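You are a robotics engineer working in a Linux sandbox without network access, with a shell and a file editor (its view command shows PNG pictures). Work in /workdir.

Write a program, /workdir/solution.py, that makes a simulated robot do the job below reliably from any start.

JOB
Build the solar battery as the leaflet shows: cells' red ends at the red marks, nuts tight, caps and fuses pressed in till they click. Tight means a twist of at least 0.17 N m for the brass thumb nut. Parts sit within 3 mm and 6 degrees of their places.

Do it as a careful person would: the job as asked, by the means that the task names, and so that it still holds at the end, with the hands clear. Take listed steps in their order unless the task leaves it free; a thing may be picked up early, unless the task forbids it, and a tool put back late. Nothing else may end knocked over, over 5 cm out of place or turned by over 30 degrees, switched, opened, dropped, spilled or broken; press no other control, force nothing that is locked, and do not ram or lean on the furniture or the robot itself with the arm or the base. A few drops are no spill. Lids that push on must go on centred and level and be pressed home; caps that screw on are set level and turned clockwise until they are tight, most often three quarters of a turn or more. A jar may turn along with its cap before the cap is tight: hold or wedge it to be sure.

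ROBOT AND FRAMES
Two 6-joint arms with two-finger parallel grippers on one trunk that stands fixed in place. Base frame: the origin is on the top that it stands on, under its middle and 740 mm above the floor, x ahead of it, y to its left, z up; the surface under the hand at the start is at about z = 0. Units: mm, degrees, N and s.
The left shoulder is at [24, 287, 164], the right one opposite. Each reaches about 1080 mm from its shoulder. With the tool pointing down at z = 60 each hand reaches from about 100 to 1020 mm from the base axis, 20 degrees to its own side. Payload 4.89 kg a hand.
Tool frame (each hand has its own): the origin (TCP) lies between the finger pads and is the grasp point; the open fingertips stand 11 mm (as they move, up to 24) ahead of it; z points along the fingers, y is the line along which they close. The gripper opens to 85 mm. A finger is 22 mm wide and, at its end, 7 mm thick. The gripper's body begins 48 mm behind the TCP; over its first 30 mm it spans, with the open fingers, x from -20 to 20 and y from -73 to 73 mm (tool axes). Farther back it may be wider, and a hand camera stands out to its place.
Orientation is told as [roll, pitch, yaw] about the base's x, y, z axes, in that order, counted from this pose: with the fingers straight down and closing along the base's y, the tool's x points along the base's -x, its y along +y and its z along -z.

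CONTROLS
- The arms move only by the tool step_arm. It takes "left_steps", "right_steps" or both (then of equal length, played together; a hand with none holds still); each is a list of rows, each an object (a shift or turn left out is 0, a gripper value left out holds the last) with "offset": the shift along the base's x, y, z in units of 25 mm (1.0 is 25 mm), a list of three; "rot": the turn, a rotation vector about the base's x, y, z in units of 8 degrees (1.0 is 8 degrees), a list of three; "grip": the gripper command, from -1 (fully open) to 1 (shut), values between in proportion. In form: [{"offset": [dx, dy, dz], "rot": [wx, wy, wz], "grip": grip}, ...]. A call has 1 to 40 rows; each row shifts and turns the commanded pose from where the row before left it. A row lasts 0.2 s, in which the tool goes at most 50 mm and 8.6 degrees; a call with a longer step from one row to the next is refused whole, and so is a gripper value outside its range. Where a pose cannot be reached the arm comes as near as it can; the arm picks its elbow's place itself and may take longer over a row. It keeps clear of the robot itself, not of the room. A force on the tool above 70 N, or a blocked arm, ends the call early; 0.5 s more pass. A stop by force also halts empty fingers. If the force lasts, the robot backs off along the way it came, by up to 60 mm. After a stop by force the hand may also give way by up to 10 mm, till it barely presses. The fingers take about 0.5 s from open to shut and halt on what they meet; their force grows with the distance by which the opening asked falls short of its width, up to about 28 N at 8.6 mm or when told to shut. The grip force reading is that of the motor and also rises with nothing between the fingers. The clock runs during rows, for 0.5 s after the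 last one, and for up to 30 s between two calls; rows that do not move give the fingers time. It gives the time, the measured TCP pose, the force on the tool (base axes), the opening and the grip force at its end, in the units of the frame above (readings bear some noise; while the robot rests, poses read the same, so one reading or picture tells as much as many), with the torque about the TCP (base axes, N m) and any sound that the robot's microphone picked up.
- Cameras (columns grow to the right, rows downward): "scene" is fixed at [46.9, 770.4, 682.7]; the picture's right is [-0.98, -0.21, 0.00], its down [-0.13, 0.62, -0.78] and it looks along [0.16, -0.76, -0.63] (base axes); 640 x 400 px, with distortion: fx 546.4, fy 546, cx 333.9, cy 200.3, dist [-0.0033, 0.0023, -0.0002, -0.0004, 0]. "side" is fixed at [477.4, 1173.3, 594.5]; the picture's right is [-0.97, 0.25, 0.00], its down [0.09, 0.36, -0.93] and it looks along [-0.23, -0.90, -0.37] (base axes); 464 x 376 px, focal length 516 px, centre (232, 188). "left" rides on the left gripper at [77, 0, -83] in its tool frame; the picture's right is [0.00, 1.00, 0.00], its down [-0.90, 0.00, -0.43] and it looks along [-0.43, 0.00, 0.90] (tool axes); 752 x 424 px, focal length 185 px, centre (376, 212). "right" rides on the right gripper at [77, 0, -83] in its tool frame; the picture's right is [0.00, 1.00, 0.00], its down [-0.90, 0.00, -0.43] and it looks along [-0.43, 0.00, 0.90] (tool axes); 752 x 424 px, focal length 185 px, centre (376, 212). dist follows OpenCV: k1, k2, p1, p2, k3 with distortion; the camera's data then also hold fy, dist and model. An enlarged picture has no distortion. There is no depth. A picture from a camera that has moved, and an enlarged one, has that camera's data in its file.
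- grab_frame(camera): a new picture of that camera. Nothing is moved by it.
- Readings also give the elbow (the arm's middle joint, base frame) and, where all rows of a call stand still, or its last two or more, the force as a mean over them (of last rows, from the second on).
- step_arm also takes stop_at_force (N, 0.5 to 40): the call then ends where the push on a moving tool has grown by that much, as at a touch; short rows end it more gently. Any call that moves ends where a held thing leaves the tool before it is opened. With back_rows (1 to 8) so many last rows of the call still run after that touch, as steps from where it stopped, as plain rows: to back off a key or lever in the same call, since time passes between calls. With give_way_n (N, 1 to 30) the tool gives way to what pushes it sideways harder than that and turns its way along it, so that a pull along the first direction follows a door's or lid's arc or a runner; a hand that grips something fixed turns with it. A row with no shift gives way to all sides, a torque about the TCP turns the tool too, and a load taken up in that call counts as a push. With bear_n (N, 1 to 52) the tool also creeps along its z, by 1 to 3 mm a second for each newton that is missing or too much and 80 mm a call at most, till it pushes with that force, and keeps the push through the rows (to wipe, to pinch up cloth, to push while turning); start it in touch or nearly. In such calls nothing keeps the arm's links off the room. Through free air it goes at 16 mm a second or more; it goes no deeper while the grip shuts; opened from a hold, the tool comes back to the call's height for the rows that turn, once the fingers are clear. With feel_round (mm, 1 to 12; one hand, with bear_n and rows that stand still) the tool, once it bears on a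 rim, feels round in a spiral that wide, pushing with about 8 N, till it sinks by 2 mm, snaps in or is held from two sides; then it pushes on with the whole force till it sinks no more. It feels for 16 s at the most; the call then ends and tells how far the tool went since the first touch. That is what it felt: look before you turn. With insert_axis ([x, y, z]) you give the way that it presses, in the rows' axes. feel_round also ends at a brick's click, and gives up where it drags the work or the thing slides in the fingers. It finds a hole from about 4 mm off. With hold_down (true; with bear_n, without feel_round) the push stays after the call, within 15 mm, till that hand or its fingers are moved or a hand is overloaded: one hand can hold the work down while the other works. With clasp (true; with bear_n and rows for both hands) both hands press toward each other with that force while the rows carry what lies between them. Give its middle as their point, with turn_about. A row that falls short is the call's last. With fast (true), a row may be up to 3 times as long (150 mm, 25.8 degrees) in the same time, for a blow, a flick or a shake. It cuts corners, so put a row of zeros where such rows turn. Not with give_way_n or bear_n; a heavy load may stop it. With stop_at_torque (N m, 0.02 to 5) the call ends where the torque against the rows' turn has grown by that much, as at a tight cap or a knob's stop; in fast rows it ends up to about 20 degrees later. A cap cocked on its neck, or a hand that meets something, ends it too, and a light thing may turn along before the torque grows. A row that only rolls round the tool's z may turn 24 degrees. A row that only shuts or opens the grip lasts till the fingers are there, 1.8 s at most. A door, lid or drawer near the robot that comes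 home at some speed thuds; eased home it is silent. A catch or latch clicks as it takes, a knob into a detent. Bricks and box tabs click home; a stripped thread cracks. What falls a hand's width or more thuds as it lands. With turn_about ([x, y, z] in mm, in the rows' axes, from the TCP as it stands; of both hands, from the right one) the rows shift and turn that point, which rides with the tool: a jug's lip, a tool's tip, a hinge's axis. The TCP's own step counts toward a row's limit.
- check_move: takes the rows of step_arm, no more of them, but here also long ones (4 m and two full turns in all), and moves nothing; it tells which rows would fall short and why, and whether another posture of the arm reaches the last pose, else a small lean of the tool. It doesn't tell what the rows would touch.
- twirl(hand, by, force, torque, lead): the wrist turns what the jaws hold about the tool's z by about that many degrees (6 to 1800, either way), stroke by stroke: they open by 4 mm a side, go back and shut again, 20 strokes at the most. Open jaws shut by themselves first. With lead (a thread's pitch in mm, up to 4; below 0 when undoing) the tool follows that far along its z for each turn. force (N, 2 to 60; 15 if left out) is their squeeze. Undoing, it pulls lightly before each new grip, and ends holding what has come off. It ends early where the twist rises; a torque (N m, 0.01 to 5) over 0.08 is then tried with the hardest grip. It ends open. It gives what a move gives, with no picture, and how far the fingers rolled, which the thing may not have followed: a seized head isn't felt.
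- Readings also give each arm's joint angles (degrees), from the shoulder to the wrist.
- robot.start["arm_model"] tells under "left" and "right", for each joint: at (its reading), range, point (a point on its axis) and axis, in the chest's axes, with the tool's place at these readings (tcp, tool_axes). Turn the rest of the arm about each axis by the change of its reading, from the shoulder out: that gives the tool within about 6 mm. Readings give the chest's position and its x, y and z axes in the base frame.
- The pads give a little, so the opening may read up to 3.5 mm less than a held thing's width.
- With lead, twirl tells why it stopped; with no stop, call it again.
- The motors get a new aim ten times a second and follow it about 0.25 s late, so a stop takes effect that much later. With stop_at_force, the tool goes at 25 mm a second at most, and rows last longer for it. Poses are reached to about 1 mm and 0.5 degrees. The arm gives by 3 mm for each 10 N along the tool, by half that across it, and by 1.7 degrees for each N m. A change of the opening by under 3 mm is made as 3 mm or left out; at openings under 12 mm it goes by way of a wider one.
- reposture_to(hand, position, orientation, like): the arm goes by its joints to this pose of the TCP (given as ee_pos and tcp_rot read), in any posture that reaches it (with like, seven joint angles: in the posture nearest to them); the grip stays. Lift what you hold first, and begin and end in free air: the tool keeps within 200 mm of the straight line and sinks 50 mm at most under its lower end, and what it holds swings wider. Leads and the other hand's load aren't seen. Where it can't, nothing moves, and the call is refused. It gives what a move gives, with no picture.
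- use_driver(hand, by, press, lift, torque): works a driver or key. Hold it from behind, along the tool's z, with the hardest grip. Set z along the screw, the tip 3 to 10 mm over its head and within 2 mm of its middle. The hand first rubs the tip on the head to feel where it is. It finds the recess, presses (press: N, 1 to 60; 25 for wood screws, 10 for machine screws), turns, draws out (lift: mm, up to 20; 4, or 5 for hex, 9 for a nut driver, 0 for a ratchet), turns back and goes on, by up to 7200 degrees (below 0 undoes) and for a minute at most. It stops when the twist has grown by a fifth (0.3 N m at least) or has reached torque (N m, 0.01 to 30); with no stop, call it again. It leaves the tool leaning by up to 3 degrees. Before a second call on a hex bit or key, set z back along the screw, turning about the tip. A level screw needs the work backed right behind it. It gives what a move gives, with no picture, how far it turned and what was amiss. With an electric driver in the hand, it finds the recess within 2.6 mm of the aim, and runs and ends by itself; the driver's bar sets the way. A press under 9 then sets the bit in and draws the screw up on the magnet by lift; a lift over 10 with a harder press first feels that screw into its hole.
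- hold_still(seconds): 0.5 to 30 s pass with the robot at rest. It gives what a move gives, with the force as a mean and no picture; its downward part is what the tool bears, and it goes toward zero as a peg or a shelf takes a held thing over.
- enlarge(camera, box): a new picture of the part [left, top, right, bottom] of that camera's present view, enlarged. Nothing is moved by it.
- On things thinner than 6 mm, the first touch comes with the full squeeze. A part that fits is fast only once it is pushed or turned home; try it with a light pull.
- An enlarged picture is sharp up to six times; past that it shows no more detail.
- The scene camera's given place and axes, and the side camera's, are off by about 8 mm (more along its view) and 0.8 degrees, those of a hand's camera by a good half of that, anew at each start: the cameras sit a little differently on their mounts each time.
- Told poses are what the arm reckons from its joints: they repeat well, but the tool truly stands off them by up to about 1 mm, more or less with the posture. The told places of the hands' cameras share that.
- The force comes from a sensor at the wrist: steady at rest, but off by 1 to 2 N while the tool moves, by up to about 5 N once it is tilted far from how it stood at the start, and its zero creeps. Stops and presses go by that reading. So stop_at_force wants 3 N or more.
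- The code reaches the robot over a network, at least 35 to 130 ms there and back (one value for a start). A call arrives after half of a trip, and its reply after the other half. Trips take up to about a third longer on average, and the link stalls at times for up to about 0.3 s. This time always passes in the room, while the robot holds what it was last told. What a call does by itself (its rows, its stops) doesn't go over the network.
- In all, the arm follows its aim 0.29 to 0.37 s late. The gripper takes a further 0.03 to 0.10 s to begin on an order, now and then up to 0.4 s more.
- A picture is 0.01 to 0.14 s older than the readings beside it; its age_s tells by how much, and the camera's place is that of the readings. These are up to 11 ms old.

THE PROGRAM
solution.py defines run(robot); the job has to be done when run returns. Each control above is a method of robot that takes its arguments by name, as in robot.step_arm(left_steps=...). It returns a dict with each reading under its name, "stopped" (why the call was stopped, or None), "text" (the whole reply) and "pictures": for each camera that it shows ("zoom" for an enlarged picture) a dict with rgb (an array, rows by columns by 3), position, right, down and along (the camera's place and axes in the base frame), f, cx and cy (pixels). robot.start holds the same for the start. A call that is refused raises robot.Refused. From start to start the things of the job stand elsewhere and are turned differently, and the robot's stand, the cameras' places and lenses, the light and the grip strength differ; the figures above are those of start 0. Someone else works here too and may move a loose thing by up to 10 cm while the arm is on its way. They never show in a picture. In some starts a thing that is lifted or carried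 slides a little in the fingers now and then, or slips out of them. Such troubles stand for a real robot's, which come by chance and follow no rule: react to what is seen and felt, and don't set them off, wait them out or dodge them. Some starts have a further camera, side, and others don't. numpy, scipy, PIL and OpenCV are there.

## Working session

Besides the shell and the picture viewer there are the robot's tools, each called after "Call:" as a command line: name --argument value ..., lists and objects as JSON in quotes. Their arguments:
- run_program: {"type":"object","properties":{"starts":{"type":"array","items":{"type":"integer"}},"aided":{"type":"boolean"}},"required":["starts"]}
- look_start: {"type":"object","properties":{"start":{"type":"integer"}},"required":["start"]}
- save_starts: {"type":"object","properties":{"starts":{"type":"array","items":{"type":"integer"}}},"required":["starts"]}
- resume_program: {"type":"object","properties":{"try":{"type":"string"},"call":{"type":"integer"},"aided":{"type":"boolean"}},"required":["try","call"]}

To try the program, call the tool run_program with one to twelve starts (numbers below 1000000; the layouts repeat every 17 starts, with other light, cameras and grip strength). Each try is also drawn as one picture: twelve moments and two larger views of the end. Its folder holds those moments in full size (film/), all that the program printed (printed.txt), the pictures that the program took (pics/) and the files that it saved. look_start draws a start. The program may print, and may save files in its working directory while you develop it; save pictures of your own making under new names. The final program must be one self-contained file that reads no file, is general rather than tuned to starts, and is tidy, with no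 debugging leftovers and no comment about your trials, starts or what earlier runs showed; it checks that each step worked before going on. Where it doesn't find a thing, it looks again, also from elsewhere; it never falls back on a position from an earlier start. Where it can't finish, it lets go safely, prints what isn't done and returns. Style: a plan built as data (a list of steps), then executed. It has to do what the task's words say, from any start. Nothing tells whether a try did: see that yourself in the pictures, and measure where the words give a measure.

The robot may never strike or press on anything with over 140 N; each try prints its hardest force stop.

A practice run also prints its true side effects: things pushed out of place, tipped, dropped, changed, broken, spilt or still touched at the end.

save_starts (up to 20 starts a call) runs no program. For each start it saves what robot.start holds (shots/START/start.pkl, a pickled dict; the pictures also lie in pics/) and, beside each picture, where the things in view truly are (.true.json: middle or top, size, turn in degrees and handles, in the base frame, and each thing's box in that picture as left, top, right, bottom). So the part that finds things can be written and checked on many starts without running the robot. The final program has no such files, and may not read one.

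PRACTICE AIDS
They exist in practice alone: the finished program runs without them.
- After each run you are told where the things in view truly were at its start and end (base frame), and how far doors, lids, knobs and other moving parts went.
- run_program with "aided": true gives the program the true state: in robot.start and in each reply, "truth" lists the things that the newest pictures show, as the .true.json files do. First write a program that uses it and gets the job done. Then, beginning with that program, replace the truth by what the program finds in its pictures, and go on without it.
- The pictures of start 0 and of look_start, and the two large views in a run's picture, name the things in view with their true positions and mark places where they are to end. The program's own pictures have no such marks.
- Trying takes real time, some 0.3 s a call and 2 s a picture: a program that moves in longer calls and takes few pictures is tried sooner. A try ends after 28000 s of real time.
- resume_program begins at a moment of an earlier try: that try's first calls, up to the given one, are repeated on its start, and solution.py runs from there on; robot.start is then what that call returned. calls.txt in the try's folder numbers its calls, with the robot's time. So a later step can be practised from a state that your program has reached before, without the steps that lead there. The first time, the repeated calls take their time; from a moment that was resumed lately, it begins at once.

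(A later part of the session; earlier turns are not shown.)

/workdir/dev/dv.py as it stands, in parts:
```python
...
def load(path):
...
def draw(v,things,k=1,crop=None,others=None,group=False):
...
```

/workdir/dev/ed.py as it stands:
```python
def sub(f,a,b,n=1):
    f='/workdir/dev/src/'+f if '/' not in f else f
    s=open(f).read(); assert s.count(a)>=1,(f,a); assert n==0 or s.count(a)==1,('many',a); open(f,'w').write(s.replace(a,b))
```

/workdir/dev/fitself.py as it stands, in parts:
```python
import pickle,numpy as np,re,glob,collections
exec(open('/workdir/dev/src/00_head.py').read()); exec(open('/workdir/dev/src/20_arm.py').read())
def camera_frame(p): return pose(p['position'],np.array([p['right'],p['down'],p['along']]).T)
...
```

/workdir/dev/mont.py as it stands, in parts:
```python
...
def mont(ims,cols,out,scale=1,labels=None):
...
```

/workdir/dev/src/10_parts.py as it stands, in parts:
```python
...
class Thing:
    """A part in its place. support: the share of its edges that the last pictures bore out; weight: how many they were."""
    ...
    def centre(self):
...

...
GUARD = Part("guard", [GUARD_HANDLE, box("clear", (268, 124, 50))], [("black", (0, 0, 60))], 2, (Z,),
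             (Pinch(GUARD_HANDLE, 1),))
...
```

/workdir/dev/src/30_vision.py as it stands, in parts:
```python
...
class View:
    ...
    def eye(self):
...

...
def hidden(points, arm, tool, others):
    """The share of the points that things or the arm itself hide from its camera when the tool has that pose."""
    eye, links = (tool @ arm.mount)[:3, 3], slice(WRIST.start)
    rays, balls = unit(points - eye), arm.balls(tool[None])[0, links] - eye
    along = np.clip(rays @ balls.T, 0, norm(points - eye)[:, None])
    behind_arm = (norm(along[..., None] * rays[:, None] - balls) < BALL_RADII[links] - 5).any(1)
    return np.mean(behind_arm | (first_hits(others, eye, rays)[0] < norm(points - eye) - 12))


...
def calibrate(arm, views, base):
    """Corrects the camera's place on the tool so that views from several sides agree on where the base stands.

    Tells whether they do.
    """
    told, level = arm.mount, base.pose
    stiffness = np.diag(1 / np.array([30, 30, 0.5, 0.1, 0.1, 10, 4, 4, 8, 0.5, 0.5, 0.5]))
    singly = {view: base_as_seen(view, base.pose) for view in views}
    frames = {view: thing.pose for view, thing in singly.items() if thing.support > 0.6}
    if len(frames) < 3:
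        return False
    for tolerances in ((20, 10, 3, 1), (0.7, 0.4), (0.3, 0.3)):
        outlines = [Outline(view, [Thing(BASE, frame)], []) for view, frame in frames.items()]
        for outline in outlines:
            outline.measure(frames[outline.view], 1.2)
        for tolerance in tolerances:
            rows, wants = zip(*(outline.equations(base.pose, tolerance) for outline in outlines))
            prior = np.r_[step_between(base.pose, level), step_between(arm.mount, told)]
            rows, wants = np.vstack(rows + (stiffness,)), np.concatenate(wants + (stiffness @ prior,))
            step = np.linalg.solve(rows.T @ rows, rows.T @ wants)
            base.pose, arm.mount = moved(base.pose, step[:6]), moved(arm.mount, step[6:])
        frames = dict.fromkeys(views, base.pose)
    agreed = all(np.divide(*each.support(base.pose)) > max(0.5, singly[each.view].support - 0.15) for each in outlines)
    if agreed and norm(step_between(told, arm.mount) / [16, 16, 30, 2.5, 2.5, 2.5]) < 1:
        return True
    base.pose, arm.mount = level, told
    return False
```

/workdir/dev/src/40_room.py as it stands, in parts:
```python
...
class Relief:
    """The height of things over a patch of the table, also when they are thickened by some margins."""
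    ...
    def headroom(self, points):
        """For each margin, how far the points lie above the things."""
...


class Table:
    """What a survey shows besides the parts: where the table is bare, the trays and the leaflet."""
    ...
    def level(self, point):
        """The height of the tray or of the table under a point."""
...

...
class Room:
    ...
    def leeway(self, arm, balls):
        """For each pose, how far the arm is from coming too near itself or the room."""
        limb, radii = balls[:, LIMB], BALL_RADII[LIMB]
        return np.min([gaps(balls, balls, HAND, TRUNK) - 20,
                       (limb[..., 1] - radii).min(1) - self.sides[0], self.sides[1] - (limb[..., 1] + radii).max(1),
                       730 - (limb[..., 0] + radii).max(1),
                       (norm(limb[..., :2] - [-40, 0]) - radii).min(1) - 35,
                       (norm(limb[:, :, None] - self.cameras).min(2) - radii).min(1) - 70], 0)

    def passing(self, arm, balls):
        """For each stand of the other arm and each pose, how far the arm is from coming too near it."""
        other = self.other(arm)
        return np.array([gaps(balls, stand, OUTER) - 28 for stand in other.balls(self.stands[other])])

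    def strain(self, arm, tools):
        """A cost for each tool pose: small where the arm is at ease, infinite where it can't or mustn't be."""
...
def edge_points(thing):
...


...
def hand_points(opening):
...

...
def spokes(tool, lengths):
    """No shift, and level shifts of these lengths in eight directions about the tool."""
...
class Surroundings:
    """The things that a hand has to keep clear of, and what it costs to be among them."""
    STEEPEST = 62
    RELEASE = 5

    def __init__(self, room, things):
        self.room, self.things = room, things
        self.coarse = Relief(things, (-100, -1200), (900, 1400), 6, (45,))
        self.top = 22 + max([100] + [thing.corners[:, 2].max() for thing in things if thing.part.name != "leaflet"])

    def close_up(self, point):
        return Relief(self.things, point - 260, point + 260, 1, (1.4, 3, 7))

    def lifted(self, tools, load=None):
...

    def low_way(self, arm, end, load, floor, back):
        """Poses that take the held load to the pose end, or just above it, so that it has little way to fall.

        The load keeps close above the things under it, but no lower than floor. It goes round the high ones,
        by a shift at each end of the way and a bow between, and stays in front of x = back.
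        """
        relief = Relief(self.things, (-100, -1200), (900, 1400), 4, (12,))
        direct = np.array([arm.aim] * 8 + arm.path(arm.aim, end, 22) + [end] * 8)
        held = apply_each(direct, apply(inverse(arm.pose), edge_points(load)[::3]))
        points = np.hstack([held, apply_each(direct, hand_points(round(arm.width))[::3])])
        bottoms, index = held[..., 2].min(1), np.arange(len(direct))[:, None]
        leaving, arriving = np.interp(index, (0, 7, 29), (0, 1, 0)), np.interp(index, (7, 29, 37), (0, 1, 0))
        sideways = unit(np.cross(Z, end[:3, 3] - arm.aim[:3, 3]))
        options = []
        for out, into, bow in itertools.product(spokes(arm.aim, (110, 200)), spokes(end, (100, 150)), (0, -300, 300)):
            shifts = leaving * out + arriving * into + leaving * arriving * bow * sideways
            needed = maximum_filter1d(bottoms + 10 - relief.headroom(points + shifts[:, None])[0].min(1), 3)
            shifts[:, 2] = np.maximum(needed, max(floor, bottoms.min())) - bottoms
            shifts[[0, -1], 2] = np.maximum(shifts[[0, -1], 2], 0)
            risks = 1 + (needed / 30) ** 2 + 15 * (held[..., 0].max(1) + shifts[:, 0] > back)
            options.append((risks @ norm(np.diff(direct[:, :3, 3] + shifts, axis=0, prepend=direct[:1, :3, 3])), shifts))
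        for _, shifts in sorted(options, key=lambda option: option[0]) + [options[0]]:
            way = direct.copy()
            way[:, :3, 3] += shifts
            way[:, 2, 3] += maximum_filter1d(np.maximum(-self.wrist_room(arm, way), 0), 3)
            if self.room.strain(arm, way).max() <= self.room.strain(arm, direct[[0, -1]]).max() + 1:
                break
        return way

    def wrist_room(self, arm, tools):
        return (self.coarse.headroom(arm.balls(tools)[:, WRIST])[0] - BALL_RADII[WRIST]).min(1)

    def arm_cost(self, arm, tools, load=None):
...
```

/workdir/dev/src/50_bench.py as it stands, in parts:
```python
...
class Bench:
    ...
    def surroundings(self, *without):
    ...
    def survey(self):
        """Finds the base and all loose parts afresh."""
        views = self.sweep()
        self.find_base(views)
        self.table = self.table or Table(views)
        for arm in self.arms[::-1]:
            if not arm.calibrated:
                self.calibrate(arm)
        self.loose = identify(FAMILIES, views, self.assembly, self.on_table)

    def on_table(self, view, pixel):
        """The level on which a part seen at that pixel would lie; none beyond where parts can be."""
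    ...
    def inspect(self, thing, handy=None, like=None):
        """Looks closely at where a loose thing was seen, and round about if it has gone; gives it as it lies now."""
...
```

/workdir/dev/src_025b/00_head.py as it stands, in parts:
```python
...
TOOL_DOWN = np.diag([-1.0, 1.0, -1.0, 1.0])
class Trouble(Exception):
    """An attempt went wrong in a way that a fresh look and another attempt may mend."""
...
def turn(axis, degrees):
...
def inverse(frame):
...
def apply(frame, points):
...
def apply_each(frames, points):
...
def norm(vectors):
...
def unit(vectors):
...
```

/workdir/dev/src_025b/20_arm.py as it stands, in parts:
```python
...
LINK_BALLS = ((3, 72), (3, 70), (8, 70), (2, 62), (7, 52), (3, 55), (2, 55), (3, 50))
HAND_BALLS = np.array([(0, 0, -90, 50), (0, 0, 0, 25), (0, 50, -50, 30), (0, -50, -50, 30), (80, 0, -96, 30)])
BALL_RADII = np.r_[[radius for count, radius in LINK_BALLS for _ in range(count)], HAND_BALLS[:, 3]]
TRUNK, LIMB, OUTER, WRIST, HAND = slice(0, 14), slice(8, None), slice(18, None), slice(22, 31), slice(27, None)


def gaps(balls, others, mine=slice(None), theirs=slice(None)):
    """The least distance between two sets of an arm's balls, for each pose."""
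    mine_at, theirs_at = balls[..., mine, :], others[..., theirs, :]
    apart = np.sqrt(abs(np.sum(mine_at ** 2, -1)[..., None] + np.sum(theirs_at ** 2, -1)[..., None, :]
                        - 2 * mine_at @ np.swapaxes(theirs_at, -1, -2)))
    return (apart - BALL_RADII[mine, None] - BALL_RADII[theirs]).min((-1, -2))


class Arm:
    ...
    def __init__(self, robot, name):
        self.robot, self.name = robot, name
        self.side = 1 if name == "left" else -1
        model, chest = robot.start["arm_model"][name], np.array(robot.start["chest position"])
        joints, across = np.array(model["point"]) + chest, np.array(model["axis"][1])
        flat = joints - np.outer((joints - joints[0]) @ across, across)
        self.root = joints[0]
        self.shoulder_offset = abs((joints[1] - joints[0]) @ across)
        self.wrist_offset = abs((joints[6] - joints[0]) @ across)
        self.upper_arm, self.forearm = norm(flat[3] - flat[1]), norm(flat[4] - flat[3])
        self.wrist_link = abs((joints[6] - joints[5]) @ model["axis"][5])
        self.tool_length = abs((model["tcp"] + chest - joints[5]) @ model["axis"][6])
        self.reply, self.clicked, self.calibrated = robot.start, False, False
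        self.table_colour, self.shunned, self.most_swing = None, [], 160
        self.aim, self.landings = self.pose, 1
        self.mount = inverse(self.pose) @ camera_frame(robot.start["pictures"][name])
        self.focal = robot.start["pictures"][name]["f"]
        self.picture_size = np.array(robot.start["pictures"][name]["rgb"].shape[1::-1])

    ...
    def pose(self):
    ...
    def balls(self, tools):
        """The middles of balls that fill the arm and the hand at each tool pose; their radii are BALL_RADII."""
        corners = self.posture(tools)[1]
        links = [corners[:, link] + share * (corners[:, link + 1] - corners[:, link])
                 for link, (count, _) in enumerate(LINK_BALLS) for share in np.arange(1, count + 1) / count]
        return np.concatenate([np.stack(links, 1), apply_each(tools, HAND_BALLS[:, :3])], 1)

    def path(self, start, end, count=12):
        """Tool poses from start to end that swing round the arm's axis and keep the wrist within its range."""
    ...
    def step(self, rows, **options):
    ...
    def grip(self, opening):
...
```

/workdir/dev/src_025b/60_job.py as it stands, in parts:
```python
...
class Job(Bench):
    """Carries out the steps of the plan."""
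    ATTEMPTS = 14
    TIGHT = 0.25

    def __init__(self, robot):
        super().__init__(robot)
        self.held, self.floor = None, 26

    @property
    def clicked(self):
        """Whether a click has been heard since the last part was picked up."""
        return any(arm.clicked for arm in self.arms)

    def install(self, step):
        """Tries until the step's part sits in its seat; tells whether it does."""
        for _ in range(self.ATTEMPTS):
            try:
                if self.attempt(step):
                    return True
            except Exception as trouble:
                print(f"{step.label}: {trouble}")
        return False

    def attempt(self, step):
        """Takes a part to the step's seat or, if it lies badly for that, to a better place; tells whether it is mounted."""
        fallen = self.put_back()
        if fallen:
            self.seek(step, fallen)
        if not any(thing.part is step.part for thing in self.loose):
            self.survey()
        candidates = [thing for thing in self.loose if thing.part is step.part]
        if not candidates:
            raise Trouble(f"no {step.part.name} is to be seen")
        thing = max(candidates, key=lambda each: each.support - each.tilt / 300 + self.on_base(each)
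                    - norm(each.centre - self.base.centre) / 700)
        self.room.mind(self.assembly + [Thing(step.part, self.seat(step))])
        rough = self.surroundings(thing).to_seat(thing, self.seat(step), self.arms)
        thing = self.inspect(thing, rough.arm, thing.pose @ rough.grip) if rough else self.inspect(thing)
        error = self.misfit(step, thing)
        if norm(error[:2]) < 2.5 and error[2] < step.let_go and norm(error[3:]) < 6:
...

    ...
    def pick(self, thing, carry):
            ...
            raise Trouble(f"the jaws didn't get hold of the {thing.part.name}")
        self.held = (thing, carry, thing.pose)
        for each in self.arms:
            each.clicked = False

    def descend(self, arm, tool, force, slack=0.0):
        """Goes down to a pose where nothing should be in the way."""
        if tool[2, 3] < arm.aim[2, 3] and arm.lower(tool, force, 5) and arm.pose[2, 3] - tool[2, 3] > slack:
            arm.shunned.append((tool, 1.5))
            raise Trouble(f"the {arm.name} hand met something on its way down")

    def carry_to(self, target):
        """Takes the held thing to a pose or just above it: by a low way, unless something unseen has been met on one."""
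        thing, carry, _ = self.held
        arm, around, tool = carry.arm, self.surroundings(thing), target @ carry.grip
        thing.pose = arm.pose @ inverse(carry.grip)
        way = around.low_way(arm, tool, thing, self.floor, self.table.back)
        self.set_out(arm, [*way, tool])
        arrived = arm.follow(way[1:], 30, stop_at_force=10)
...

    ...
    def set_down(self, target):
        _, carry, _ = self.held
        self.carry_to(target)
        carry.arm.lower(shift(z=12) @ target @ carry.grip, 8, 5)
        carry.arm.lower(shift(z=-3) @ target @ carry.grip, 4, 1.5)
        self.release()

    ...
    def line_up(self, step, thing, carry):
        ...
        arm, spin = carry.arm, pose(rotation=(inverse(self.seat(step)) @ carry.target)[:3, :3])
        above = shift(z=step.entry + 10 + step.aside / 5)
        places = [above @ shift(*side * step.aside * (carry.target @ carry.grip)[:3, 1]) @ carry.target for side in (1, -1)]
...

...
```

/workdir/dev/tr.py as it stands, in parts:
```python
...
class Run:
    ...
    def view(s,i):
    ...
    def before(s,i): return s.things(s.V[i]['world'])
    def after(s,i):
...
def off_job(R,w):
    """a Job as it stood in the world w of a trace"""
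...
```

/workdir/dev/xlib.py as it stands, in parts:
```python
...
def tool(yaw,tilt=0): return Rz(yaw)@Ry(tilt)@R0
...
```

```bash
cd /workdir/dev && python3 - <<'E'
from ed import sub
sub('30_vision.py','if len(frames) < 3:','if len(frames) < min(3, len(views)):')
sub('30_vision.py','[16, 16, 30, 2.5, 2.5, 2.5]','[24, 24, 32, 3, 3, 3]')
sub('20_arm.py','''BALL_RADII = np.r_[[radius for count, radius in LINK_BALLS for _ in range(count)], HAND_BALLS[:, 3]]
''','''BALL_RADII = np.r_[[radius for count, radius in LINK_BALLS for _ in range(count)], HAND_BALLS[:, 3]]
''')
sub('20_arm.py','''def gaps(balls, others, mine=slice(None), theirs=slice(None)):
    """The least distance between two sets of an arm's balls, for each pose."""
    mine_at, theirs_at = balls[..., mine, :], others[..., theirs, :]
    apart = np.sqrt(abs(np.sum(mine_at ** 2, -1)[..., None] + np.sum(theirs_at ** 2, -1)[..., None, :]
                        - 2 * mine_at @ np.swapaxes(theirs_at, -1, -2)))
    return (apart - BALL_RADII[mine, None] - BALL_RADII[theirs]).min((-1, -2))
''','''def gaps(balls, others):
    """The least distance between two sets of balls, for each pose."""
    mine, theirs = balls[..., :3], others[..., :3]
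    apart = np.sqrt(abs(np.sum(mine ** 2, -1)[..., None] + np.sum(theirs ** 2, -1)[..., None, :]
                        - 2 * mine @ np.swapaxes(theirs, -1, -2)))
    return (apart - balls[..., None, 3] - others[..., None, :, 3]).min((-1, -2))
''')
sub('20_arm.py','''        """The middles of balls that fill the arm and the hand at each tool pose; their radii are BALL_RADII."""
''','''        """For each tool pose, balls (middle and radius) that fill the arm and the hand and outline its load."""
''')
sub('20_arm.py','''        return np.concatenate([np.stack(links, 1), apply_each(tools, HAND_BALLS[:, :3])], 1)
''','''        middles = np.hstack([np.stack(links, 1), apply_each(tools, np.vstack([HAND_BALLS[:, :3], self.load]))])
        return np.dstack([middles, np.tile(np.pad(BALL_RADII, (0, len(self.load))), (len(tools), 1))])
''')
sub('20_arm.py','''        self.aim, self.landings = self.pose, 1
        self.mount =''','''        self.aim, self.landings, self.load = self.pose, 1, NO_LOAD
        self.mount =''')
sub('20_arm.py','''TRUNK, LIMB,''','''NO_LOAD = np.zeros((0, 3))
TRUNK, LIMB,''')
sub('30_vision.py','''    eye, links = (tool @ arm.mount)[:3, 3], slice(WRIST.start)
    rays, balls = unit(points - eye), arm.balls(tool[None])[0, links] - eye
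    along = np.clip(rays @ balls.T, 0, norm(points - eye)[:, None])
    behind_arm = (norm(along[..., None] * rays[:, None] - balls) < BALL_RADII[links] - 5).any(1)
''','''    eye, links = (tool @ arm.mount)[:3, 3], arm.balls(tool[None])[0, :WRIST.start]
    rays, middles = unit(points - eye), links[:, :3] - eye
    along = np.clip(rays @ middles.T, 0, norm(points - eye)[:, None])
    behind_arm = (norm(along[..., None] * rays[:, None] - middles) < links[:, 3] - 5).any(1)
''')
sub('40_room.py','''        limb, radii = balls[:, LIMB], BALL_RADII[LIMB]
        return np.min([gaps(balls, balls, HAND, TRUNK) - 20,''','''        limb, radii = balls[:, LIMB, :3], balls[:, LIMB, 3]
        return np.min([gaps(balls[:, HAND], balls[:, TRUNK]) - 20,''')
sub('40_room.py','gaps(balls, stand, OUTER) - 28','gaps(balls[:, OUTER], stand) - 28')
sub('40_room.py','''        return (self.coarse.headroom(arm.balls(tools)[:, WRIST])[0] - BALL_RADII[WRIST]).min(1)
''','''        wrist = arm.balls(tools)[:, WRIST]
        return (self.coarse.headroom(wrist)[0] - wrist[..., 3]).min(1)
''')
s=open('src/40_room.py').read()
i,j=s.index('    def low_way('),s.index('    def wrist_room(')
s=s[:i]+'''    def low_way(self, arm, end, floor, back):
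        """Poses that take the arm's load to the pose end, or just above it, so that it has little way to fall.

        The load keeps close above the things under it, but no lower than floor. It goes round the high ones,
        by a shift at each end of the way and a bow between, and stays in front of x = back.
        """
        relief = Relief(self.things, (-100, -1200), (900, 1400), 4, (12,))
        direct = np.array([arm.aim] * 8 + arm.path(arm.aim, end, 22) + [end] * 8)
        held = apply_each(direct, arm.load)
        points = np.hstack([held, apply_each(direct, hand_points(round(arm.width))[::3])])
        bottoms, index = held[..., 2].min(1), np.arange(len(direct))[:, None]
        leaving, arriving = np.interp(index, (0, 7, 29), (0, 1, 0)), np.interp(index, (7, 29, 37), (0, 1, 0))
        sideways = unit(np.cross(Z, end[:3, 3] - arm.aim[:3, 3]))
        options = []
        for out, into, bow in itertools.product(spokes(arm.aim, (110, 200)), spokes(end, (100, 150)), (0, -300, 300)):
            shifts = leaving * out + arriving * into + leaving * arriving * bow * sideways
            needed = maximum_filter1d(bottoms + self.CLEARANCE - relief.headroom(points + shifts[:, None])[0].min(1), 3)
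            shifts[:, 2] = np.maximum(needed, max(floor, bottoms.min())) - bottoms
            shifts[[0, -1], 2] = np.maximum(shifts[[0, -1], 2], 0)
            risks = 0.5 + (np.maximum(needed, floor) / 35) ** 2 + 15 * (held[..., 0].max(1) + shifts[:, 0] > back)
            options.append((risks @ norm(np.diff(direct[:, :3, 3] + shifts, axis=0, prepend=direct[:1, :3, 3])), shifts))
        allowed, best = min(self.room.strain(arm, direct[[0, -1]]).max(), 2) + 0.7, (np.inf, None)
        for risk, shifts in sorted(options, key=lambda option: option[0]):
            if risk < best[0]:
                way = direct.copy()
                way[:, :3, 3] += shifts
                way[:, 2, 3] += maximum_filter1d(np.maximum(-self.wrist_room(arm, way), 0), 3)
                excess = np.clip(self.room.strain(arm, way) - allowed, 0, 20).sum()
                best = min(best, (risk + 1000 * excess, way), key=lambda option: option[0])
        return best[1]

'''+s[j:]
s=s.replace('''    RELEASE = 5
''','''    RELEASE = 5
    CLEARANCE = 18
''')
open('src/40_room.py','w').write(s)
sub('60_job.py','''    TIGHT = 0.25
''','''    TIGHT = 0.25
    LOWEST_CARRY = 30
''')
sub('60_job.py','self.held, self.floor = None, 26','self.held, self.floor = None, self.LOWEST_CARRY')
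sub('60_job.py','''        for _ in range(self.ATTEMPTS):
''','''        self.floor = self.LOWEST_CARRY
        for _ in range(self.ATTEMPTS):
''')
sub('60_job.py','''        self.held = (thing, carry, thing.pose)
        for each in self.arms:
            each.clicked = False
''','''        self.held = (thing, carry, thing.pose)
        self.track_load()
        for each in self.arms:
            each.clicked = False

    def track_load(self):
        """Takes the held thing to be where the hand has it now."""
        thing, carry, _ = self.held
        thing.pose = carry.arm.pose @ inverse(carry.grip)
        carry.arm.load = apply(inverse(carry.arm.pose), edge_points(thing)[::3])
''')
sub('60_job.py','''        thing.pose = arm.pose @ inverse(carry.grip)
        way = around.low_way(arm, tool, thing, self.floor, self.table.back)
''','''        self.track_load()
        way = around.low_way(arm, tool, self.floor, self.table.back)
''')
sub('60_job.py','''        thing.pose = arm.pose @ inverse(carry.grip)
        if not arrived:''','''        self.track_load()
        if not arrived:''')
sub('60_job.py','''        thing, carry, _ = self.held
        thing.pose = carry.arm.pose @ inverse(carry.grip)
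        carry.arm.grip(carry.width + Surroundings.RELEASE)
        self.held = None
''','''        _, carry, _ = self.held
        self.track_load()
        carry.arm.grip(carry.width + Surroundings.RELEASE)
        self.held, carry.arm.load = None, NO_LOAD
''')
sub('60_job.py','shift(z=step.entry + 10 + step.aside / 5)','shift(z=step.entry + Surroundings.CLEARANCE + step.aside / 7)')
sub('50_bench.py','''        self.table = self.table or Table(views)
        for arm in self.arms[::-1]:
            if not arm.calibrated:
                self.calibrate(arm)
''','''        for arm in self.arms[::-1]:
            if not arm.calibrated:
                self.table = Table(views)
                self.calibrate(arm)
        self.table = Table(views)
''')
E
cat t39.py; grep -n "== green fuse" -A75 ../runs/026_start136/trace.txt | cut -c1-170 | sed -n 1,80p | grep -v "step_ 1 \|step_ 2 " | head -60
```

```text
"""simulate the plan from the first world of runs; draw low ways. args: steps-to-draw minhi runs..."""
from tr import *
ims=[];lab=[]; want=eval(sys.argv[1])
for name in sorted(sum([glob.glob('/workdir/runs/'+a) for a in sys.argv[3:]],[])):
    name=name.split('/')[-1]; R=Run(name); w=next(w for n,w in R.E if n=='choose'); j=off_job(R,w); out=[]
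    for k,step in enumerate(PLAN[:max(want)+1]):
        cs=[t for t in j.loose if t.part is step.part]
        if not cs: continue
        th=min(cs,key=lambda e:norm(e.centre-j.base.centre))
        j.room.mind(j.assembly+[Thing(step.part,j.seat(step))]); c=j.choose(step,th) if k in want else None
        if c is not None:
            a=c.arm; a.aim=th.pose@c.grip; a.__class__=OffArm; a.pose=a.aim; a.width=c.width
            S=j.surroundings(th); t=time.time(); way=S.low_way(a,shift(z=0 if c.staged else step.entry+10)@c.target@c.grip,th,26,j.table.back); t=time.time()-t; a.__class__=Arm
            P=way@inverse(c.grip); hs=apply_each(P,th.part.corners)[...,2].min(1); L=norm(np.diff(way[:,:3,3],axis=0)); hi=L[hs[1:]>60].sum(); inf=np.isinf(j.room.strain(a,way)).sum()
            out.append(f'{k}:{L.sum():.0f}/{hi:.0f}'+f' INF{inf}'*int(inf>0))
            if hi>=float(sys.argv[2]):
                cy=j.base.pose[1,3]; rel=Relief(S.things,(0,cy-450),(600,cy+450),2,(0,)).levels[0]
                im=np.ascontiguousarray(np.repeat(np.uint8(np.clip(30+rel*1.6,0,255))[...,None],3,2)); px=lambda p:(int((p[1]-cy+450)/2),int(p[0]/2))
                for p,h in zip(P,hs): cv2.polylines(im,[cv2.convexHull(np.array([px(q) for q in apply(p,th.part.corners)]))],True,(int(min(255,h*2.2)),int(max(0,255-h*2)),0),1)
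                ims.append(np.ascontiguousarray(im[::-1,::-1])); lab.append(f'{name[9:]} {out[-1]} {a.name}')
        j.loose.remove(th); j.mounted[step]=Thing(step.part,j.seat(step))
    print(name[9:],*out,f'{t:.1f}s',flush=True)
if ims: mont(ims[:12],4,'/workdir/view/m.png',0.7,lab[:12])
251:[c322 v72] == green fuse
252-[c324 v72]      r step_ 12  [480.8,-82.4,153.5] [0.1,0.,60.1] F [-0.3,0.5,-0.2] w 85.10
253-[c327 v73]      r step_ 12  [510.3,-232.6,154.3] [0.,-0.1,60.1] F [-0.2,0.6,0.] w 85.10
254-[c328 v74]   inspect green fuse(476.1,-192.2,4.8 t90 y73 q0.78) -> green fuse(476.3,-192.3,4.0 t90 y73 q0.74) cpu1.3
255-[c328 v74]   choose right cost 4.52 staged lean 0.01 0.00 open 36.00 to [157.2,-64.8,4.5] cpu0.8
256-[c330 v74]      r step_ 12  [482.1,-193.9,154.1] [-0.1,-0.1,-17.4] F [0.1,-0.4,-0.5] w 36.50
257-[c331 v74]      r step_ 22 {'stop_at_force': 8} [482.1,-193.9,46.1] [-0.1,0.,-17.3] F [0.,0.,0.1] w 36.10
258-[c333 v75]      r step_ 5 {'stop_at_force': 6} [482.8,-194.,25.3] [0.1,1.8,-17.2] F [-0.1,0.1,-0.1] w 36.10
260-[c334 v75]   picked green fuse(476.7,-192.4,4.1 t92 y73 q0.79) w 28.90
262-[c337 v75]      r step_ 37 {'stop_at_force': 10} [162.8,-55.3,52.2] [0.3,-0.2,59.6] F [0.1,-0.5,-0.1] w 28.90
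263-[c338 v75]      r step_ 3 {'stop_at_force': 8} [162.7,-55.2,38.6] [0.,0.2,59.6] F [0.1,0.4,0.] w 28.90
264-[c339 v75]      r step_ 11 {'stop_at_force': 4} [162.7,-55.1,26.1] [0.,0.2,60.1] F [-0.2,0.,1.] w 28.90 stopped in row 11 (right hand): FORCE; the commanded pose now 
266-[c340 v75] attempt done False cpu3
267:[c340 v75] == green fuse
268-[c341 v75]      r step_ 7  [162.,-55.7,154.3] [0.,0.2,60.1] F [0.,0.,-0.2] w 32.70
269-[c343 v75]      r step_ 24  [166.9,-730.5,269.2] [0.4,-0.3,-47.7] F [0.4,0.2,0.] w 32.70
270-[c345 v75]      l step_ 32  [100.5,-150.6,155.] [-0.1,-0.1,-150.1] F [1.1,0.6,-0.9] w 84.70
271-[c348 v76]      l step_ 12  [151.7,-6.7,154.8] [-0.1,-0.2,-150.1] F [0.9,-0.1,-0.5] w 84.70
272-[c349 v77]   inspect green fuse(159.8,-60.1,4.5 t90 y150 q0.79) -> green fuse(160.0,-60.8,4.3 t90 y151 q0.78) cpu1.3
273-[c349 v77]   choose left cost 6.22  lean 44.98 44.95 open 44.00 to [389.7,57.,83.7] cpu0.8
274-[c351 v77]      l step_ 12  [170.4,-42.5,156.3] [0.1,-44.9,-119.5] F [-1.6,1.9,3.2] w 43.70
275-[c352 v77]      l step_ 22 {'stop_at_force': 8} [170.3,-42.8,47.4] [0.,-44.9,-119.5] F [-2.,1.5,3.6] w 43.70
276-[c354 v78]      l step_ 5 {'stop_at_force': 6} [170.4,-42.5,27.6] [0.6,-44.6,-119.9] F [-1.6,1.3,3.7] w 43.70
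278-[c355 v78]   picked green fuse(160.3,-60.4,4.4 t89 y150 q0.85) w 28.90
280-[c358 v78]      l step_ 38 {'stop_at_force': 10} [413.2,54.6,131.8] [0.,44.7,-6.5] F [-0.9,0.5,-2.8] w 28.90
281-[c359 v79]   line_up base [0.6,0.,0.1,-0.,0.,0.3] 0.74 inhand [-1.2,0.1,-0.2,0.,-0.1,0.] 0.61 tool [411.7,54.8,110.8]
284-[c362 v79]      l step_ 12 {'stop_at_force': 4} [412.,54.6,123.1] [0.,44.7,-6.] F [-1.4,0.,-2.3] w 28.90 stopped in row 6 (left hand): FORCE; the commanded pose now l
287-[c366 v79]      l step_ 37 {'stop_at_force': 10} [412.1,54.8,133.2] [0.,44.7,-6.5] F [-0.9,0.1,-3.1] w 28.90
288-[c367 v80]   line_up base [-0.1,0.3,-0.2,0.,0.,-0.1] 0.77 inhand [-0.1,0.,0.,0.,-0.,-0.] 0.62 tool [411.7,54.9,110.6]
291-[c370 v80]      l step_ 12 {'stop_at_force': 4} [412.1,54.7,123.1] [0.,44.7,-6.5] F [-1.5,0.2,-2.8] w 28.90 stopped in row 5 (left hand): FORCE; the commanded pose no
294-[c373 v80]      l step_ 12 {'stop_at_force': 4} [412.,55.5,123.3] [0.,44.7,-6.] F [-1.3,-0.3,-2.9] w 28.90 stopped in row 5 (left hand): FORCE; the commanded pose now
297-[c376 v80]      l step_ 12 {'stop_at_force': 4} [412.9,55.6,124.] [-0.2,45.1,-6.1] F [-0.9,-0.1,-1.9] w 28.90 stopped in row 5 (left hand): FORCE; the commanded pose 
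300-[c379 v80]      l step_ 12 {'stop_at_force': 4} [410.8,55.2,126.] [0.1,44.7,-6.5] F [-0.8,0.6,-2.5] w 28.90 stopped in row 3 (left hand): FORCE; the commanded pose no
303-[c382 v80]      l step_ 12 {'stop_at_force': 4} [411.1,55.2,125.9] [0.,44.6,-6.5] F [-1.,-0.4,-2.6] w 28.90 stopped in row 3 (left hand): FORCE; the commanded pose no
306-[c385 v80]      l step_ 12 {'stop_at_force': 4} [411.3,54.3,125.6] [-0.2,45.1,-6.1] F [-1.,-0.1,-2.6] w 28.90 stopped in row 4 (left hand): FORCE; the commanded pose 
309-[c388 v80]      l step_ 12 {'stop_at_force': 4} [411.9,54.4,123.4] [0.7,44.8,-5.9] F [-1.2,0.,-3.1] w 28.90 stopped in row 5 (left hand): FORCE; the commanded pose no
312-[c391 v80]      l step_ 12 {'stop_at_force': 4} [414.2,54.7,126.1] [-0.1,44.6,-6.] F [-1.,-0.1,-1.8] w 28.90 stopped in row 3 (left hand): FORCE; the commanded pose n
315-[c394 v80]      l step_ 12 {'stop_at_force': 4} [412.4,56.1,123.9] [-0.4,45.1,-6.7] F [-1.1,-0.7,-2.9] w 28.90 stopped in row 5 (left hand): FORCE; the commanded pose
318-[c397 v80]      l step_ 12 {'stop_at_force': 4} [412.2,56.1,124.1] [-0.2,44.6,-6.5] F [-1.3,-1.3,-2.2] w 28.90 stopped in row 5 (left hand): FORCE; the commanded pose
321-[c400 v80]      l step_ 12 {'stop_at_force': 4} [411.6,56.1,123.9] [0.3,45.1,-5.7] F [-0.4,-0.8,-3.] w 28.90 stopped in row 5 (left hand): FORCE; the commanded pose n
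324-[c403 v80]      l step_ 12 {'stop_at_force': 4} [409.5,55.7,126.3] [0.,44.7,-6.3] F [-1.,0.5,-1.8] w 28.90 stopped in row 3 (left hand): FORCE; the commanded pose now
327-[c406 v80]      l step_ 12 {'stop_at_force': 4} [410.,54.,123.4] [0.,44.7,-6.4] F [-1.5,0.1,-1.5] w 28.90 stopped in row 5 (left hand): FORCE; the commanded pose now 
330-[c409 v80]      l step_ 12 {'stop_at_force': 4} [411.4,53.8,123.5] [-0.1,45.,-6.] F [-0.9,0.3,-2.5] w 28.90 stopped in row 6 (left hand): FORCE; the commanded pose no
```

```bash
cd /workdir/dev && grep -n "== green fuse" -A140 ../runs/026_start136/trace.txt | sed -n 78,125p | cut -c1-170 | grep -v "step_ 1 \|step_ 2 "; cat > t46.py <<'E'
from tr import *
R=Run(sys.argv[1]); ims=[]
for i in map(int,sys.argv[3:]):
    v=R.view(i); A,L=R.after(i); A0,L0=R.before(i); ims.append(draw(v,A+L,1)); 
mont(ims,int(sys.argv[2]),'/workdir/view/m.png',1,sys.argv[3:])
E
python3 t46.py 026_start136 2 78 79; grep -h "step_ 1[0-9] {'stop_at_force': 4}" ../runs/023_*/trace.txt | wc -l; for f in ../runs/02[36]_*; do awk -v n=$(basename $f) '/== /{s=$0; sub(/.*== /,"",s)} /line_up base/{c=0; inl=1} inl&&/stop_at_force.: 4}/{c++} /check /{if(inl&&s~/fuse/)printf "%s:%d ",substr(s,1,1),c; inl=0} END{print n}' $f/trace.txt; done
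```

```text
330-[c409 v80]      l step_ 12 {'stop_at_force': 4} [411.4,53.8,123.5] [-0.1,45.,-6.] F [-0.9,0.3,-2.5] w 28.90 stopped in row 6 (left hand): FORCE; the commanded pose no
333-[c412 v80]      l step_ 12 {'stop_at_force': 4} [411.3,53.4,123.6] [0.1,44.6,-6.4] F [-1.3,0.6,-2.6] w 28.90 stopped in row 5 (left hand): FORCE; the commanded pose n
336-[c415 v80]      l step_ 12 {'stop_at_force': 4} [413.3,53.7,126.1] [-0.2,45.1,-6.1] F [-1.2,0.1,-1.9] w 28.90 stopped in row 3 (left hand): FORCE; the commanded pose 
339-[c418 v80]      l step_ 12 {'stop_at_force': 4} [412.2,54.6,123.7] [0.,44.6,-6.4] F [-1.3,0.,-2.7] w 28.90 stopped in row 5 (left hand): FORCE; the commanded pose now
341-[c419 v80]   ! attempt the green fuse doesn't go in
342:[c419 v80] == green fuse
344-[c422 v80]      l step_ 38 {'stop_at_force': 10} [170.4,-41.8,53.1] [0.9,-44.2,-119.9] F [-2.,1.8,3.2] w 28.90
345-[c423 v80]      l step_ 3 {'stop_at_force': 8} [170.5,-41.8,39.1] [0.9,-44.2,-119.9] F [-2.2,1.5,3.5] w 28.90
346-[c424 v80]      l step_ 11 {'stop_at_force': 4} [170.6,-42.1,28.1] [0.9,-44.2,-120.4] F [-1.6,1.8,3.9] w 28.90 stopped in row 11 (left hand): FORCE; the commanded pos
348-[c426 v80]      l step_ 7  [169.6,-41.8,156.2] [1.,-44.2,-120.4] F [-1.7,1.1,2.7] w 32.70
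349-[c428 v80]      l step_ 12  [101.8,-151.5,154.1] [-0.1,-0.1,-149.9] F [0.7,0.9,-1.] w 85.10
350-[c431 v81]      l step_ 12  [152.5,-7.5,153.7] [0.,-0.3,-149.9] F [0.4,0.,-0.8] w 85.10
351-[c432 v82]   inspect green fuse(160.5,-60.7,5.7 t89 y150 q0.62) -> green fuse(158.0,-64.5,4.1 t90 y151 q0.80) cpu0.6
352-[c432 v82]   choose left cost 6.22  lean 44.99 44.99 open 44.00 to [389.8,57.5,83.6] cpu0.9
353-[c434 v82]      l step_ 12  [168.6,-47.,154.9] [-0.3,-45.,-118.8] F [-2.,2.2,3.] w 44.50
354-[c435 v82]      l step_ 22 {'stop_at_force': 8} [168.7,-46.8,47.] [-0.3,-45.,-118.9] F [-2.1,1.3,3.5] w 44.50
355-[c437 v83]      l step_ 5 {'stop_at_force': 6} [168.5,-47.2,26.9] [-0.2,-44.4,-119.] F [-1.9,1.2,3.6] w 44.50
357-[c438 v83]   picked green fuse(158.4,-64.2,4.5 t90 y151 q0.84) w 28.90
359-[c441 v83]      l step_ 37 {'stop_at_force': 10} [412.2,55.6,131.4] [0.1,44.9,-6.] F [-0.6,0.6,-2.2] w 28.90
360-[c442 v84]   line_up base [0.1,0.2,0.2,0.,-0.,0.] 0.77 inhand [0.,0.1,-0.1,0.,-0.1,0.1] 0.63 tool [412.2,55.2,109.3]
363-[c445 v84]      l step_ 12 {'stop_at_force': 4} [412.6,55.5,117.6] [-0.1,45.3,-6.2] F [-1.3,-0.3,-2.3] w 28.90 stopped in row 8 (left hand): FORCE; the commanded pose
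364-[c446 v84]      l step_ 10 {'bear_n': 15, 'give_way_n': 3} [413.6,55.,112.8] [-0.3,47.2,-6.4] F [0.6,-1.5,12.6] w 28.90
366-[c448 v84]      l step_ 3  [412.2,55.3,156.8] [0.5,46.6,-5.7] F [-1.,0.,-3.2] w 32.70
367-[c450 v84]      l step_ 12  [389.3,57.3,155.8] [0.,0.1,-14.9] F [0.8,0.4,-0.5] w 0.00
368-[c451 v84]      l step_ 12 {'stop_at_force': 5} [389.6,57.3,132.9] [0.,0.1,-14.9] F [0.7,0.2,0.3] w 0.00 stopped in row 11 (left hand): FORCE; the commanded pose now 
369-[c452 v84]      l step_ 12 {'bear_n': 30} [390.1,56.6,128.4] [-0.1,-0.1,-14.9] F [-4.,3.5,28.9] w 0.00 heard: snap
370-[c453 v84]      l step_ 4  [389.1,58.3,150.5] [0.,0.1,-14.9] F [0.6,0.3,-1.1] w 0.00
372-[c456 v84]      l step_ 12  [483.1,40.7,155.9] [0.2,0.3,-30.4] F [0.2,0.4,-0.8] w 85.10
373-[c459 v85]      l step_ 12  [387.1,22.4,155.6] [0.2,0.2,-30.4] F [1.1,0.5,-0.8] w 85.10
374-[c460 v86]   check [0.3,-0.1,-0.6,0.,-0.,0.2] 0.65 base [0.4,-0.7,-0.3,-0.,-0.,0.] 0.75
375-[c460 v86] attempt done True cpu3
254
g:1 y:1 023_start120
g:1 y:1 023_start121
g:1 y:1 023_start123
g:1 y:1 023_start124
g:1 y:1 023_start125
g:1 y:1 023_start127
g:1 y:1 023_start128
g:1 y:1 023_start129
g:1 023_start131
g:1 y:1 023_start132
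023_start133
g:1 y:1 023_start134
g:1 026_start135
g:1 026_start136
026_start137
g:1 026_start139
g:1 026_start143
026_start147
```

View /workdir/view/m.png

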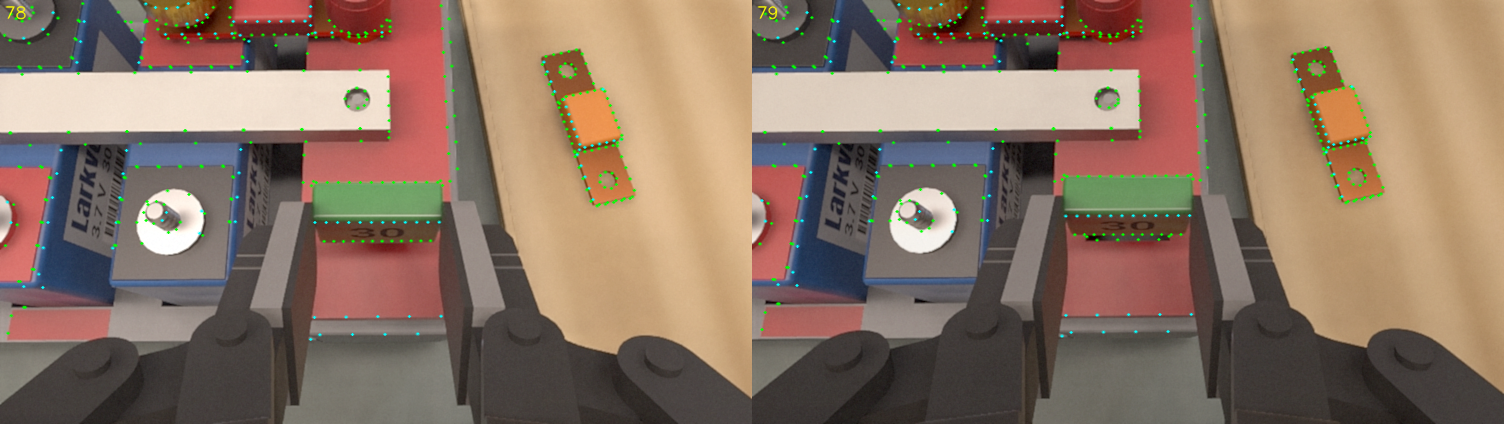

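```bash
cd /workdir/dev && python3 - <<'E'
from ed import sub
sub('60_job.py','''        thing = self.inspect(thing, rough.arm, thing.pose @ rough.grip) if rough else self.inspect(thing)
''','''        expected = thing.centre
        thing = self.inspect(thing, rough.arm, thing.pose @ rough.grip) if rough else self.inspect(thing)
        if norm((thing.centre - expected)[:2]) > 25 and self.table.level(expected):
            self.loose = []
            raise Trouble(f"the {thing.part.name} has been moved, and maybe its tray")
''')
sub('./t39.py','''S=j.surroundings(th); t=time.time(); way=S.low_way(a,shift(z=0 if c.staged else step.entry+10)@c.target@c.grip,th,26,j.table.back); t=time.time()-t; a.__class__=Arm''',
'''S=j.surroundings(th); a.load=apply(inverse(a.aim),edge_points(th)[::3]); t=time.time()
            ends=[shift(z=0 if c.staged else step.entry+18+step.aside/7)@shift(*side*step.aside*(c.target@c.grip)[:3,1])@c.target@c.grip for side in (1,-1)]; end=min(ends,key=lambda e:j.room.strain(a,e[None])[0])
            way=S.low_way(a,end,30,j.table.back)
            if step.aside: a.aim=a.pose=way[-1]; way=np.vstack([way,S.low_way(a,shift(z=step.entry+18+step.aside/7)@c.target@c.grip,30,j.table.back)])
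            t=time.time()-t; a.__class__=Arm; lee=j.room.leeway(a,a.balls(way)).min(); pas=j.room.passing(a,a.balls(way)).min(1).max()''')
sub('./t39.py','''+f' INF{inf}'*int(inf>0))''','''+f' INF{inf}'*int(inf>0)+f' lee{lee:.0f}'*int(lee<12)+f' pas{pas:.0f}'*int(pas<12)+f' {t:.0f}s'*int(t>3)); a.load=NO_LOAD''')
E
timeout 570 python3 t39.py '[0,1,2,3,4,18]' 999 '023_*' '026_start13[569]' '022_start10[1279]' '022_start113' '025_start[0246]'
```

```text
101 0:390/0 1:437/0 2:467/0 3:506/167 4:602/137 18:839/541 lee7 1.4s
102 0:521/0 1:432/0 2:619/0 3:432/269 4:384/140 18:853/535 1.2s
107 0:519/0 1:596/0 2:645/0 3:605/169 4:236/149 18:746/248 0.9s
109 0:256/199 1:606/233 2:916/191 lee6 3:504/160 4:283/162 18:674/527 0.9s
113 0:522/0 1:613/0 2:671/0 3:312/253 4:152/110 18:806/488 1.3s
120 0:237/0 1:314/0 2:385/0 3:373/157 4:385/139 18:832/631 1.0s
121 0:321/0 1:384/0 2:425/0 3:337/161 4:411/204 18:732/524 0.9s
123 0:503/0 1:465/0 2:527/0 3:543/165 4:491/218 18:1218/428 1.1s
124 0:507/0 1:595/0 2:645/0 3:606/169 4:383/139 18:746/248 0.8s
125 0:346/0 1:427/0 2:587/0 3:327/158 18:741/559 0.9s
127 0:379/0 1:511/0 3:381/175 4:267/111 18:719/547 0.9s
128 0:239/0 1:394/6 2:414/0 3:363/162 4:243/125 18:750/541 0.8s
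129 0:512/0 1:409/0 2:805/102 3:404/264 4:382/161 18:811/473 lee7 1.2s
131 0:527/0 1:612/0 2:671/0 3:310/254 4:391/139 18:808/489 1.3s
132 0:333/0 1:387/0 2:444/0 3:317/149 4:340/209 18:718/516 0.9s
133 0:594/0 1:617/0 2:670/0 3:582/171 4:363/138 18:813/461 lee10 1.3s
134 0:601/0 1:562/0 2:571/0 3:509/166 4:546/193 18:1045/248 1.3s
0 0:518/0 1:432/0 2:619/0 3:433/270 4:336/146 18:851/526 1.2s
2 0:333/0 1:386/0 2:426/0 3:337/161 4:394/187 18:755/538 0.9s
4 0:503/0 1:509/0 2:528/0 3:543/167 4:491/217 18:775/441 1.2s
6 0:346/0 1:427/0 2:587/0 3:309/157 4:252/140 18:742/560 0.9s
135 0:390/0 1:435/0 2:466/0 3:515/171 4:603/140 18:886/532 lee8 1.3s
136 0:522/0 1:432/0 2:619/0 3:431/268 4:335/146 18:852/534 1.2s
139 0:254/0 1:319/0 2:395/0 3:380/161 4:354/137 18:786/554 1.0s
```

```bash
cd /workdir/dev && cat > t47.py <<'E'
from tr import *
import re,os
R=Run('026_start136'); w=[w for n,w in R.E if n=='pick'][-1]; j=off_job(R,w); a=j.arms[1]
a.load=apply(inverse(shift(0,0,77)@TOOL_DOWN),edge_points(Thing(GUARD,np.eye(4)))[::3])
for p,y in (((326.4,-388.8,211.1),0.3),((281.1,-355,113.2),28.3),((364.8,-423.7,207.3),-0.9),((365,-424,80),0)):
    T=(shift(*p)@turn(Z,y)@TOOL_DOWN)[None]; b=a.balls(T); print(p,gaps(b[:,HAND],b[:,TRUNK]).round())
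for d in sorted(glob.glob('/workdir/runs/02[2-6]_*')):
    n=os.path.basename(d)
    try: R=Run(n)
    except Exception: continue
    groups=[list(g) for k,g in itertools.groupby(range(len(R.V)),lambda i:R.V[i]['by']=='sweep') if k]; out=[]
    for g in groups[:5]:
        if len(g)>16: continue
        T=Table([R.view(i) for i in g]); out.append(f"{T.back:.0f}/"+'+'.join(f"{f.centre[0]:.0f},{f.centre[1]:.0f}:{4*f.part.solids[0].half[:2].prod()/1000:.0f}" if f.part.name=='tray' else 'L' for f in T.fixtures))
    if len(out)>1: print(n[2:3],n[9:],*out)
E
timeout 570 python3 t47.py
```

```text
(326.4, -388.8, 211.1) [15.]
(281.1, -355, 113.2) [21.]
(364.8, -423.7, 207.3) [56.]
(365, -424, 80) [99.]
3 123 540/366,246:83+366,-300:44+L 452/366,246:85+366,-304:47+L
3 127 540/366,244:84+366,-308:47+L 540/364,244:85+366,-310:48+L
3 132 544/366,244:84+366,-310:51+L 544/366,246:83+366,-302:46+L
5 10 544/366,246:83+366,-298:46+L 552/364,246:86+364,-334:66+L 556/364,244:85+364,-354:79+L 556/364,246:86+364,-304:47+L
5 11 544/366,242:85+368,-296:45+L 544/366,236:89+372,-296:49+L 544/364,240:87+366,-344:73+L 544/366,238:91+368,-296:47+L 544/366,242:85+368,-296:46+L
5 13 544/366,244:84+366,-300:44+L 544/366,244:84+366,-298:43+L 556/366,244:84+368,-312:52+L
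5 16 540/366,246:83+366,-306:48+L 540/364,246:86+366,-312:52+L 540/366,244:84+366,-318:55+L 540/364,246:86+366,-306:48+L 540/366,246:83+366,-306:48+L
5 2 548/366,246:83+366,-302:46+L 548/364,248:85+366,-308:47+L 548/366,246:85+364,-362:84+L 548/366,246:85+366,-300:49+L
5 3 540/366,246:83+366,-304:47+L 540/364,246:84+366,-310:48+L 540/364,244:85+366,-308:49+L 540/364,246:86+368,-308:47+L 524/368,244:85+366,-306:46+L
5 4 540/366,246:83+366,-304:47+L 540/366,246:85+366,-309:49+L
5 6 548/366,246:83+366,-302:46+L 556/364,246:86+366,-310:48+L 556/372,246:86+364,-334:66+L 556/372,246:86+366,-304:47+L
5 7 540/366,544:84+366,-6:46+L 540/368,544:85+366,-8:47+L
5 8 540/366,244:84+366,-300:44+L 544/366,246:85+366,-302:43+L 544/364,244:85+366,-308:49+L
6 135 540/366,246:83+366,-304:47+L 528/366,246:85+366,-366:83+L
6 137 540/370,646:83+366,104:47+L 540/366,646:83+366,101:43+L 540/370,642:83+366,103:53+L 540/366,646:85+366,100:52+L 540/370,646:83+366,100:49+L
6 147 544/364,244:85+368,-312:51+L 544/364,242:88+366,-320:57+L 544/362,246:85+362,-368:91+L 508/364,248:92+286,-365:93+L
```

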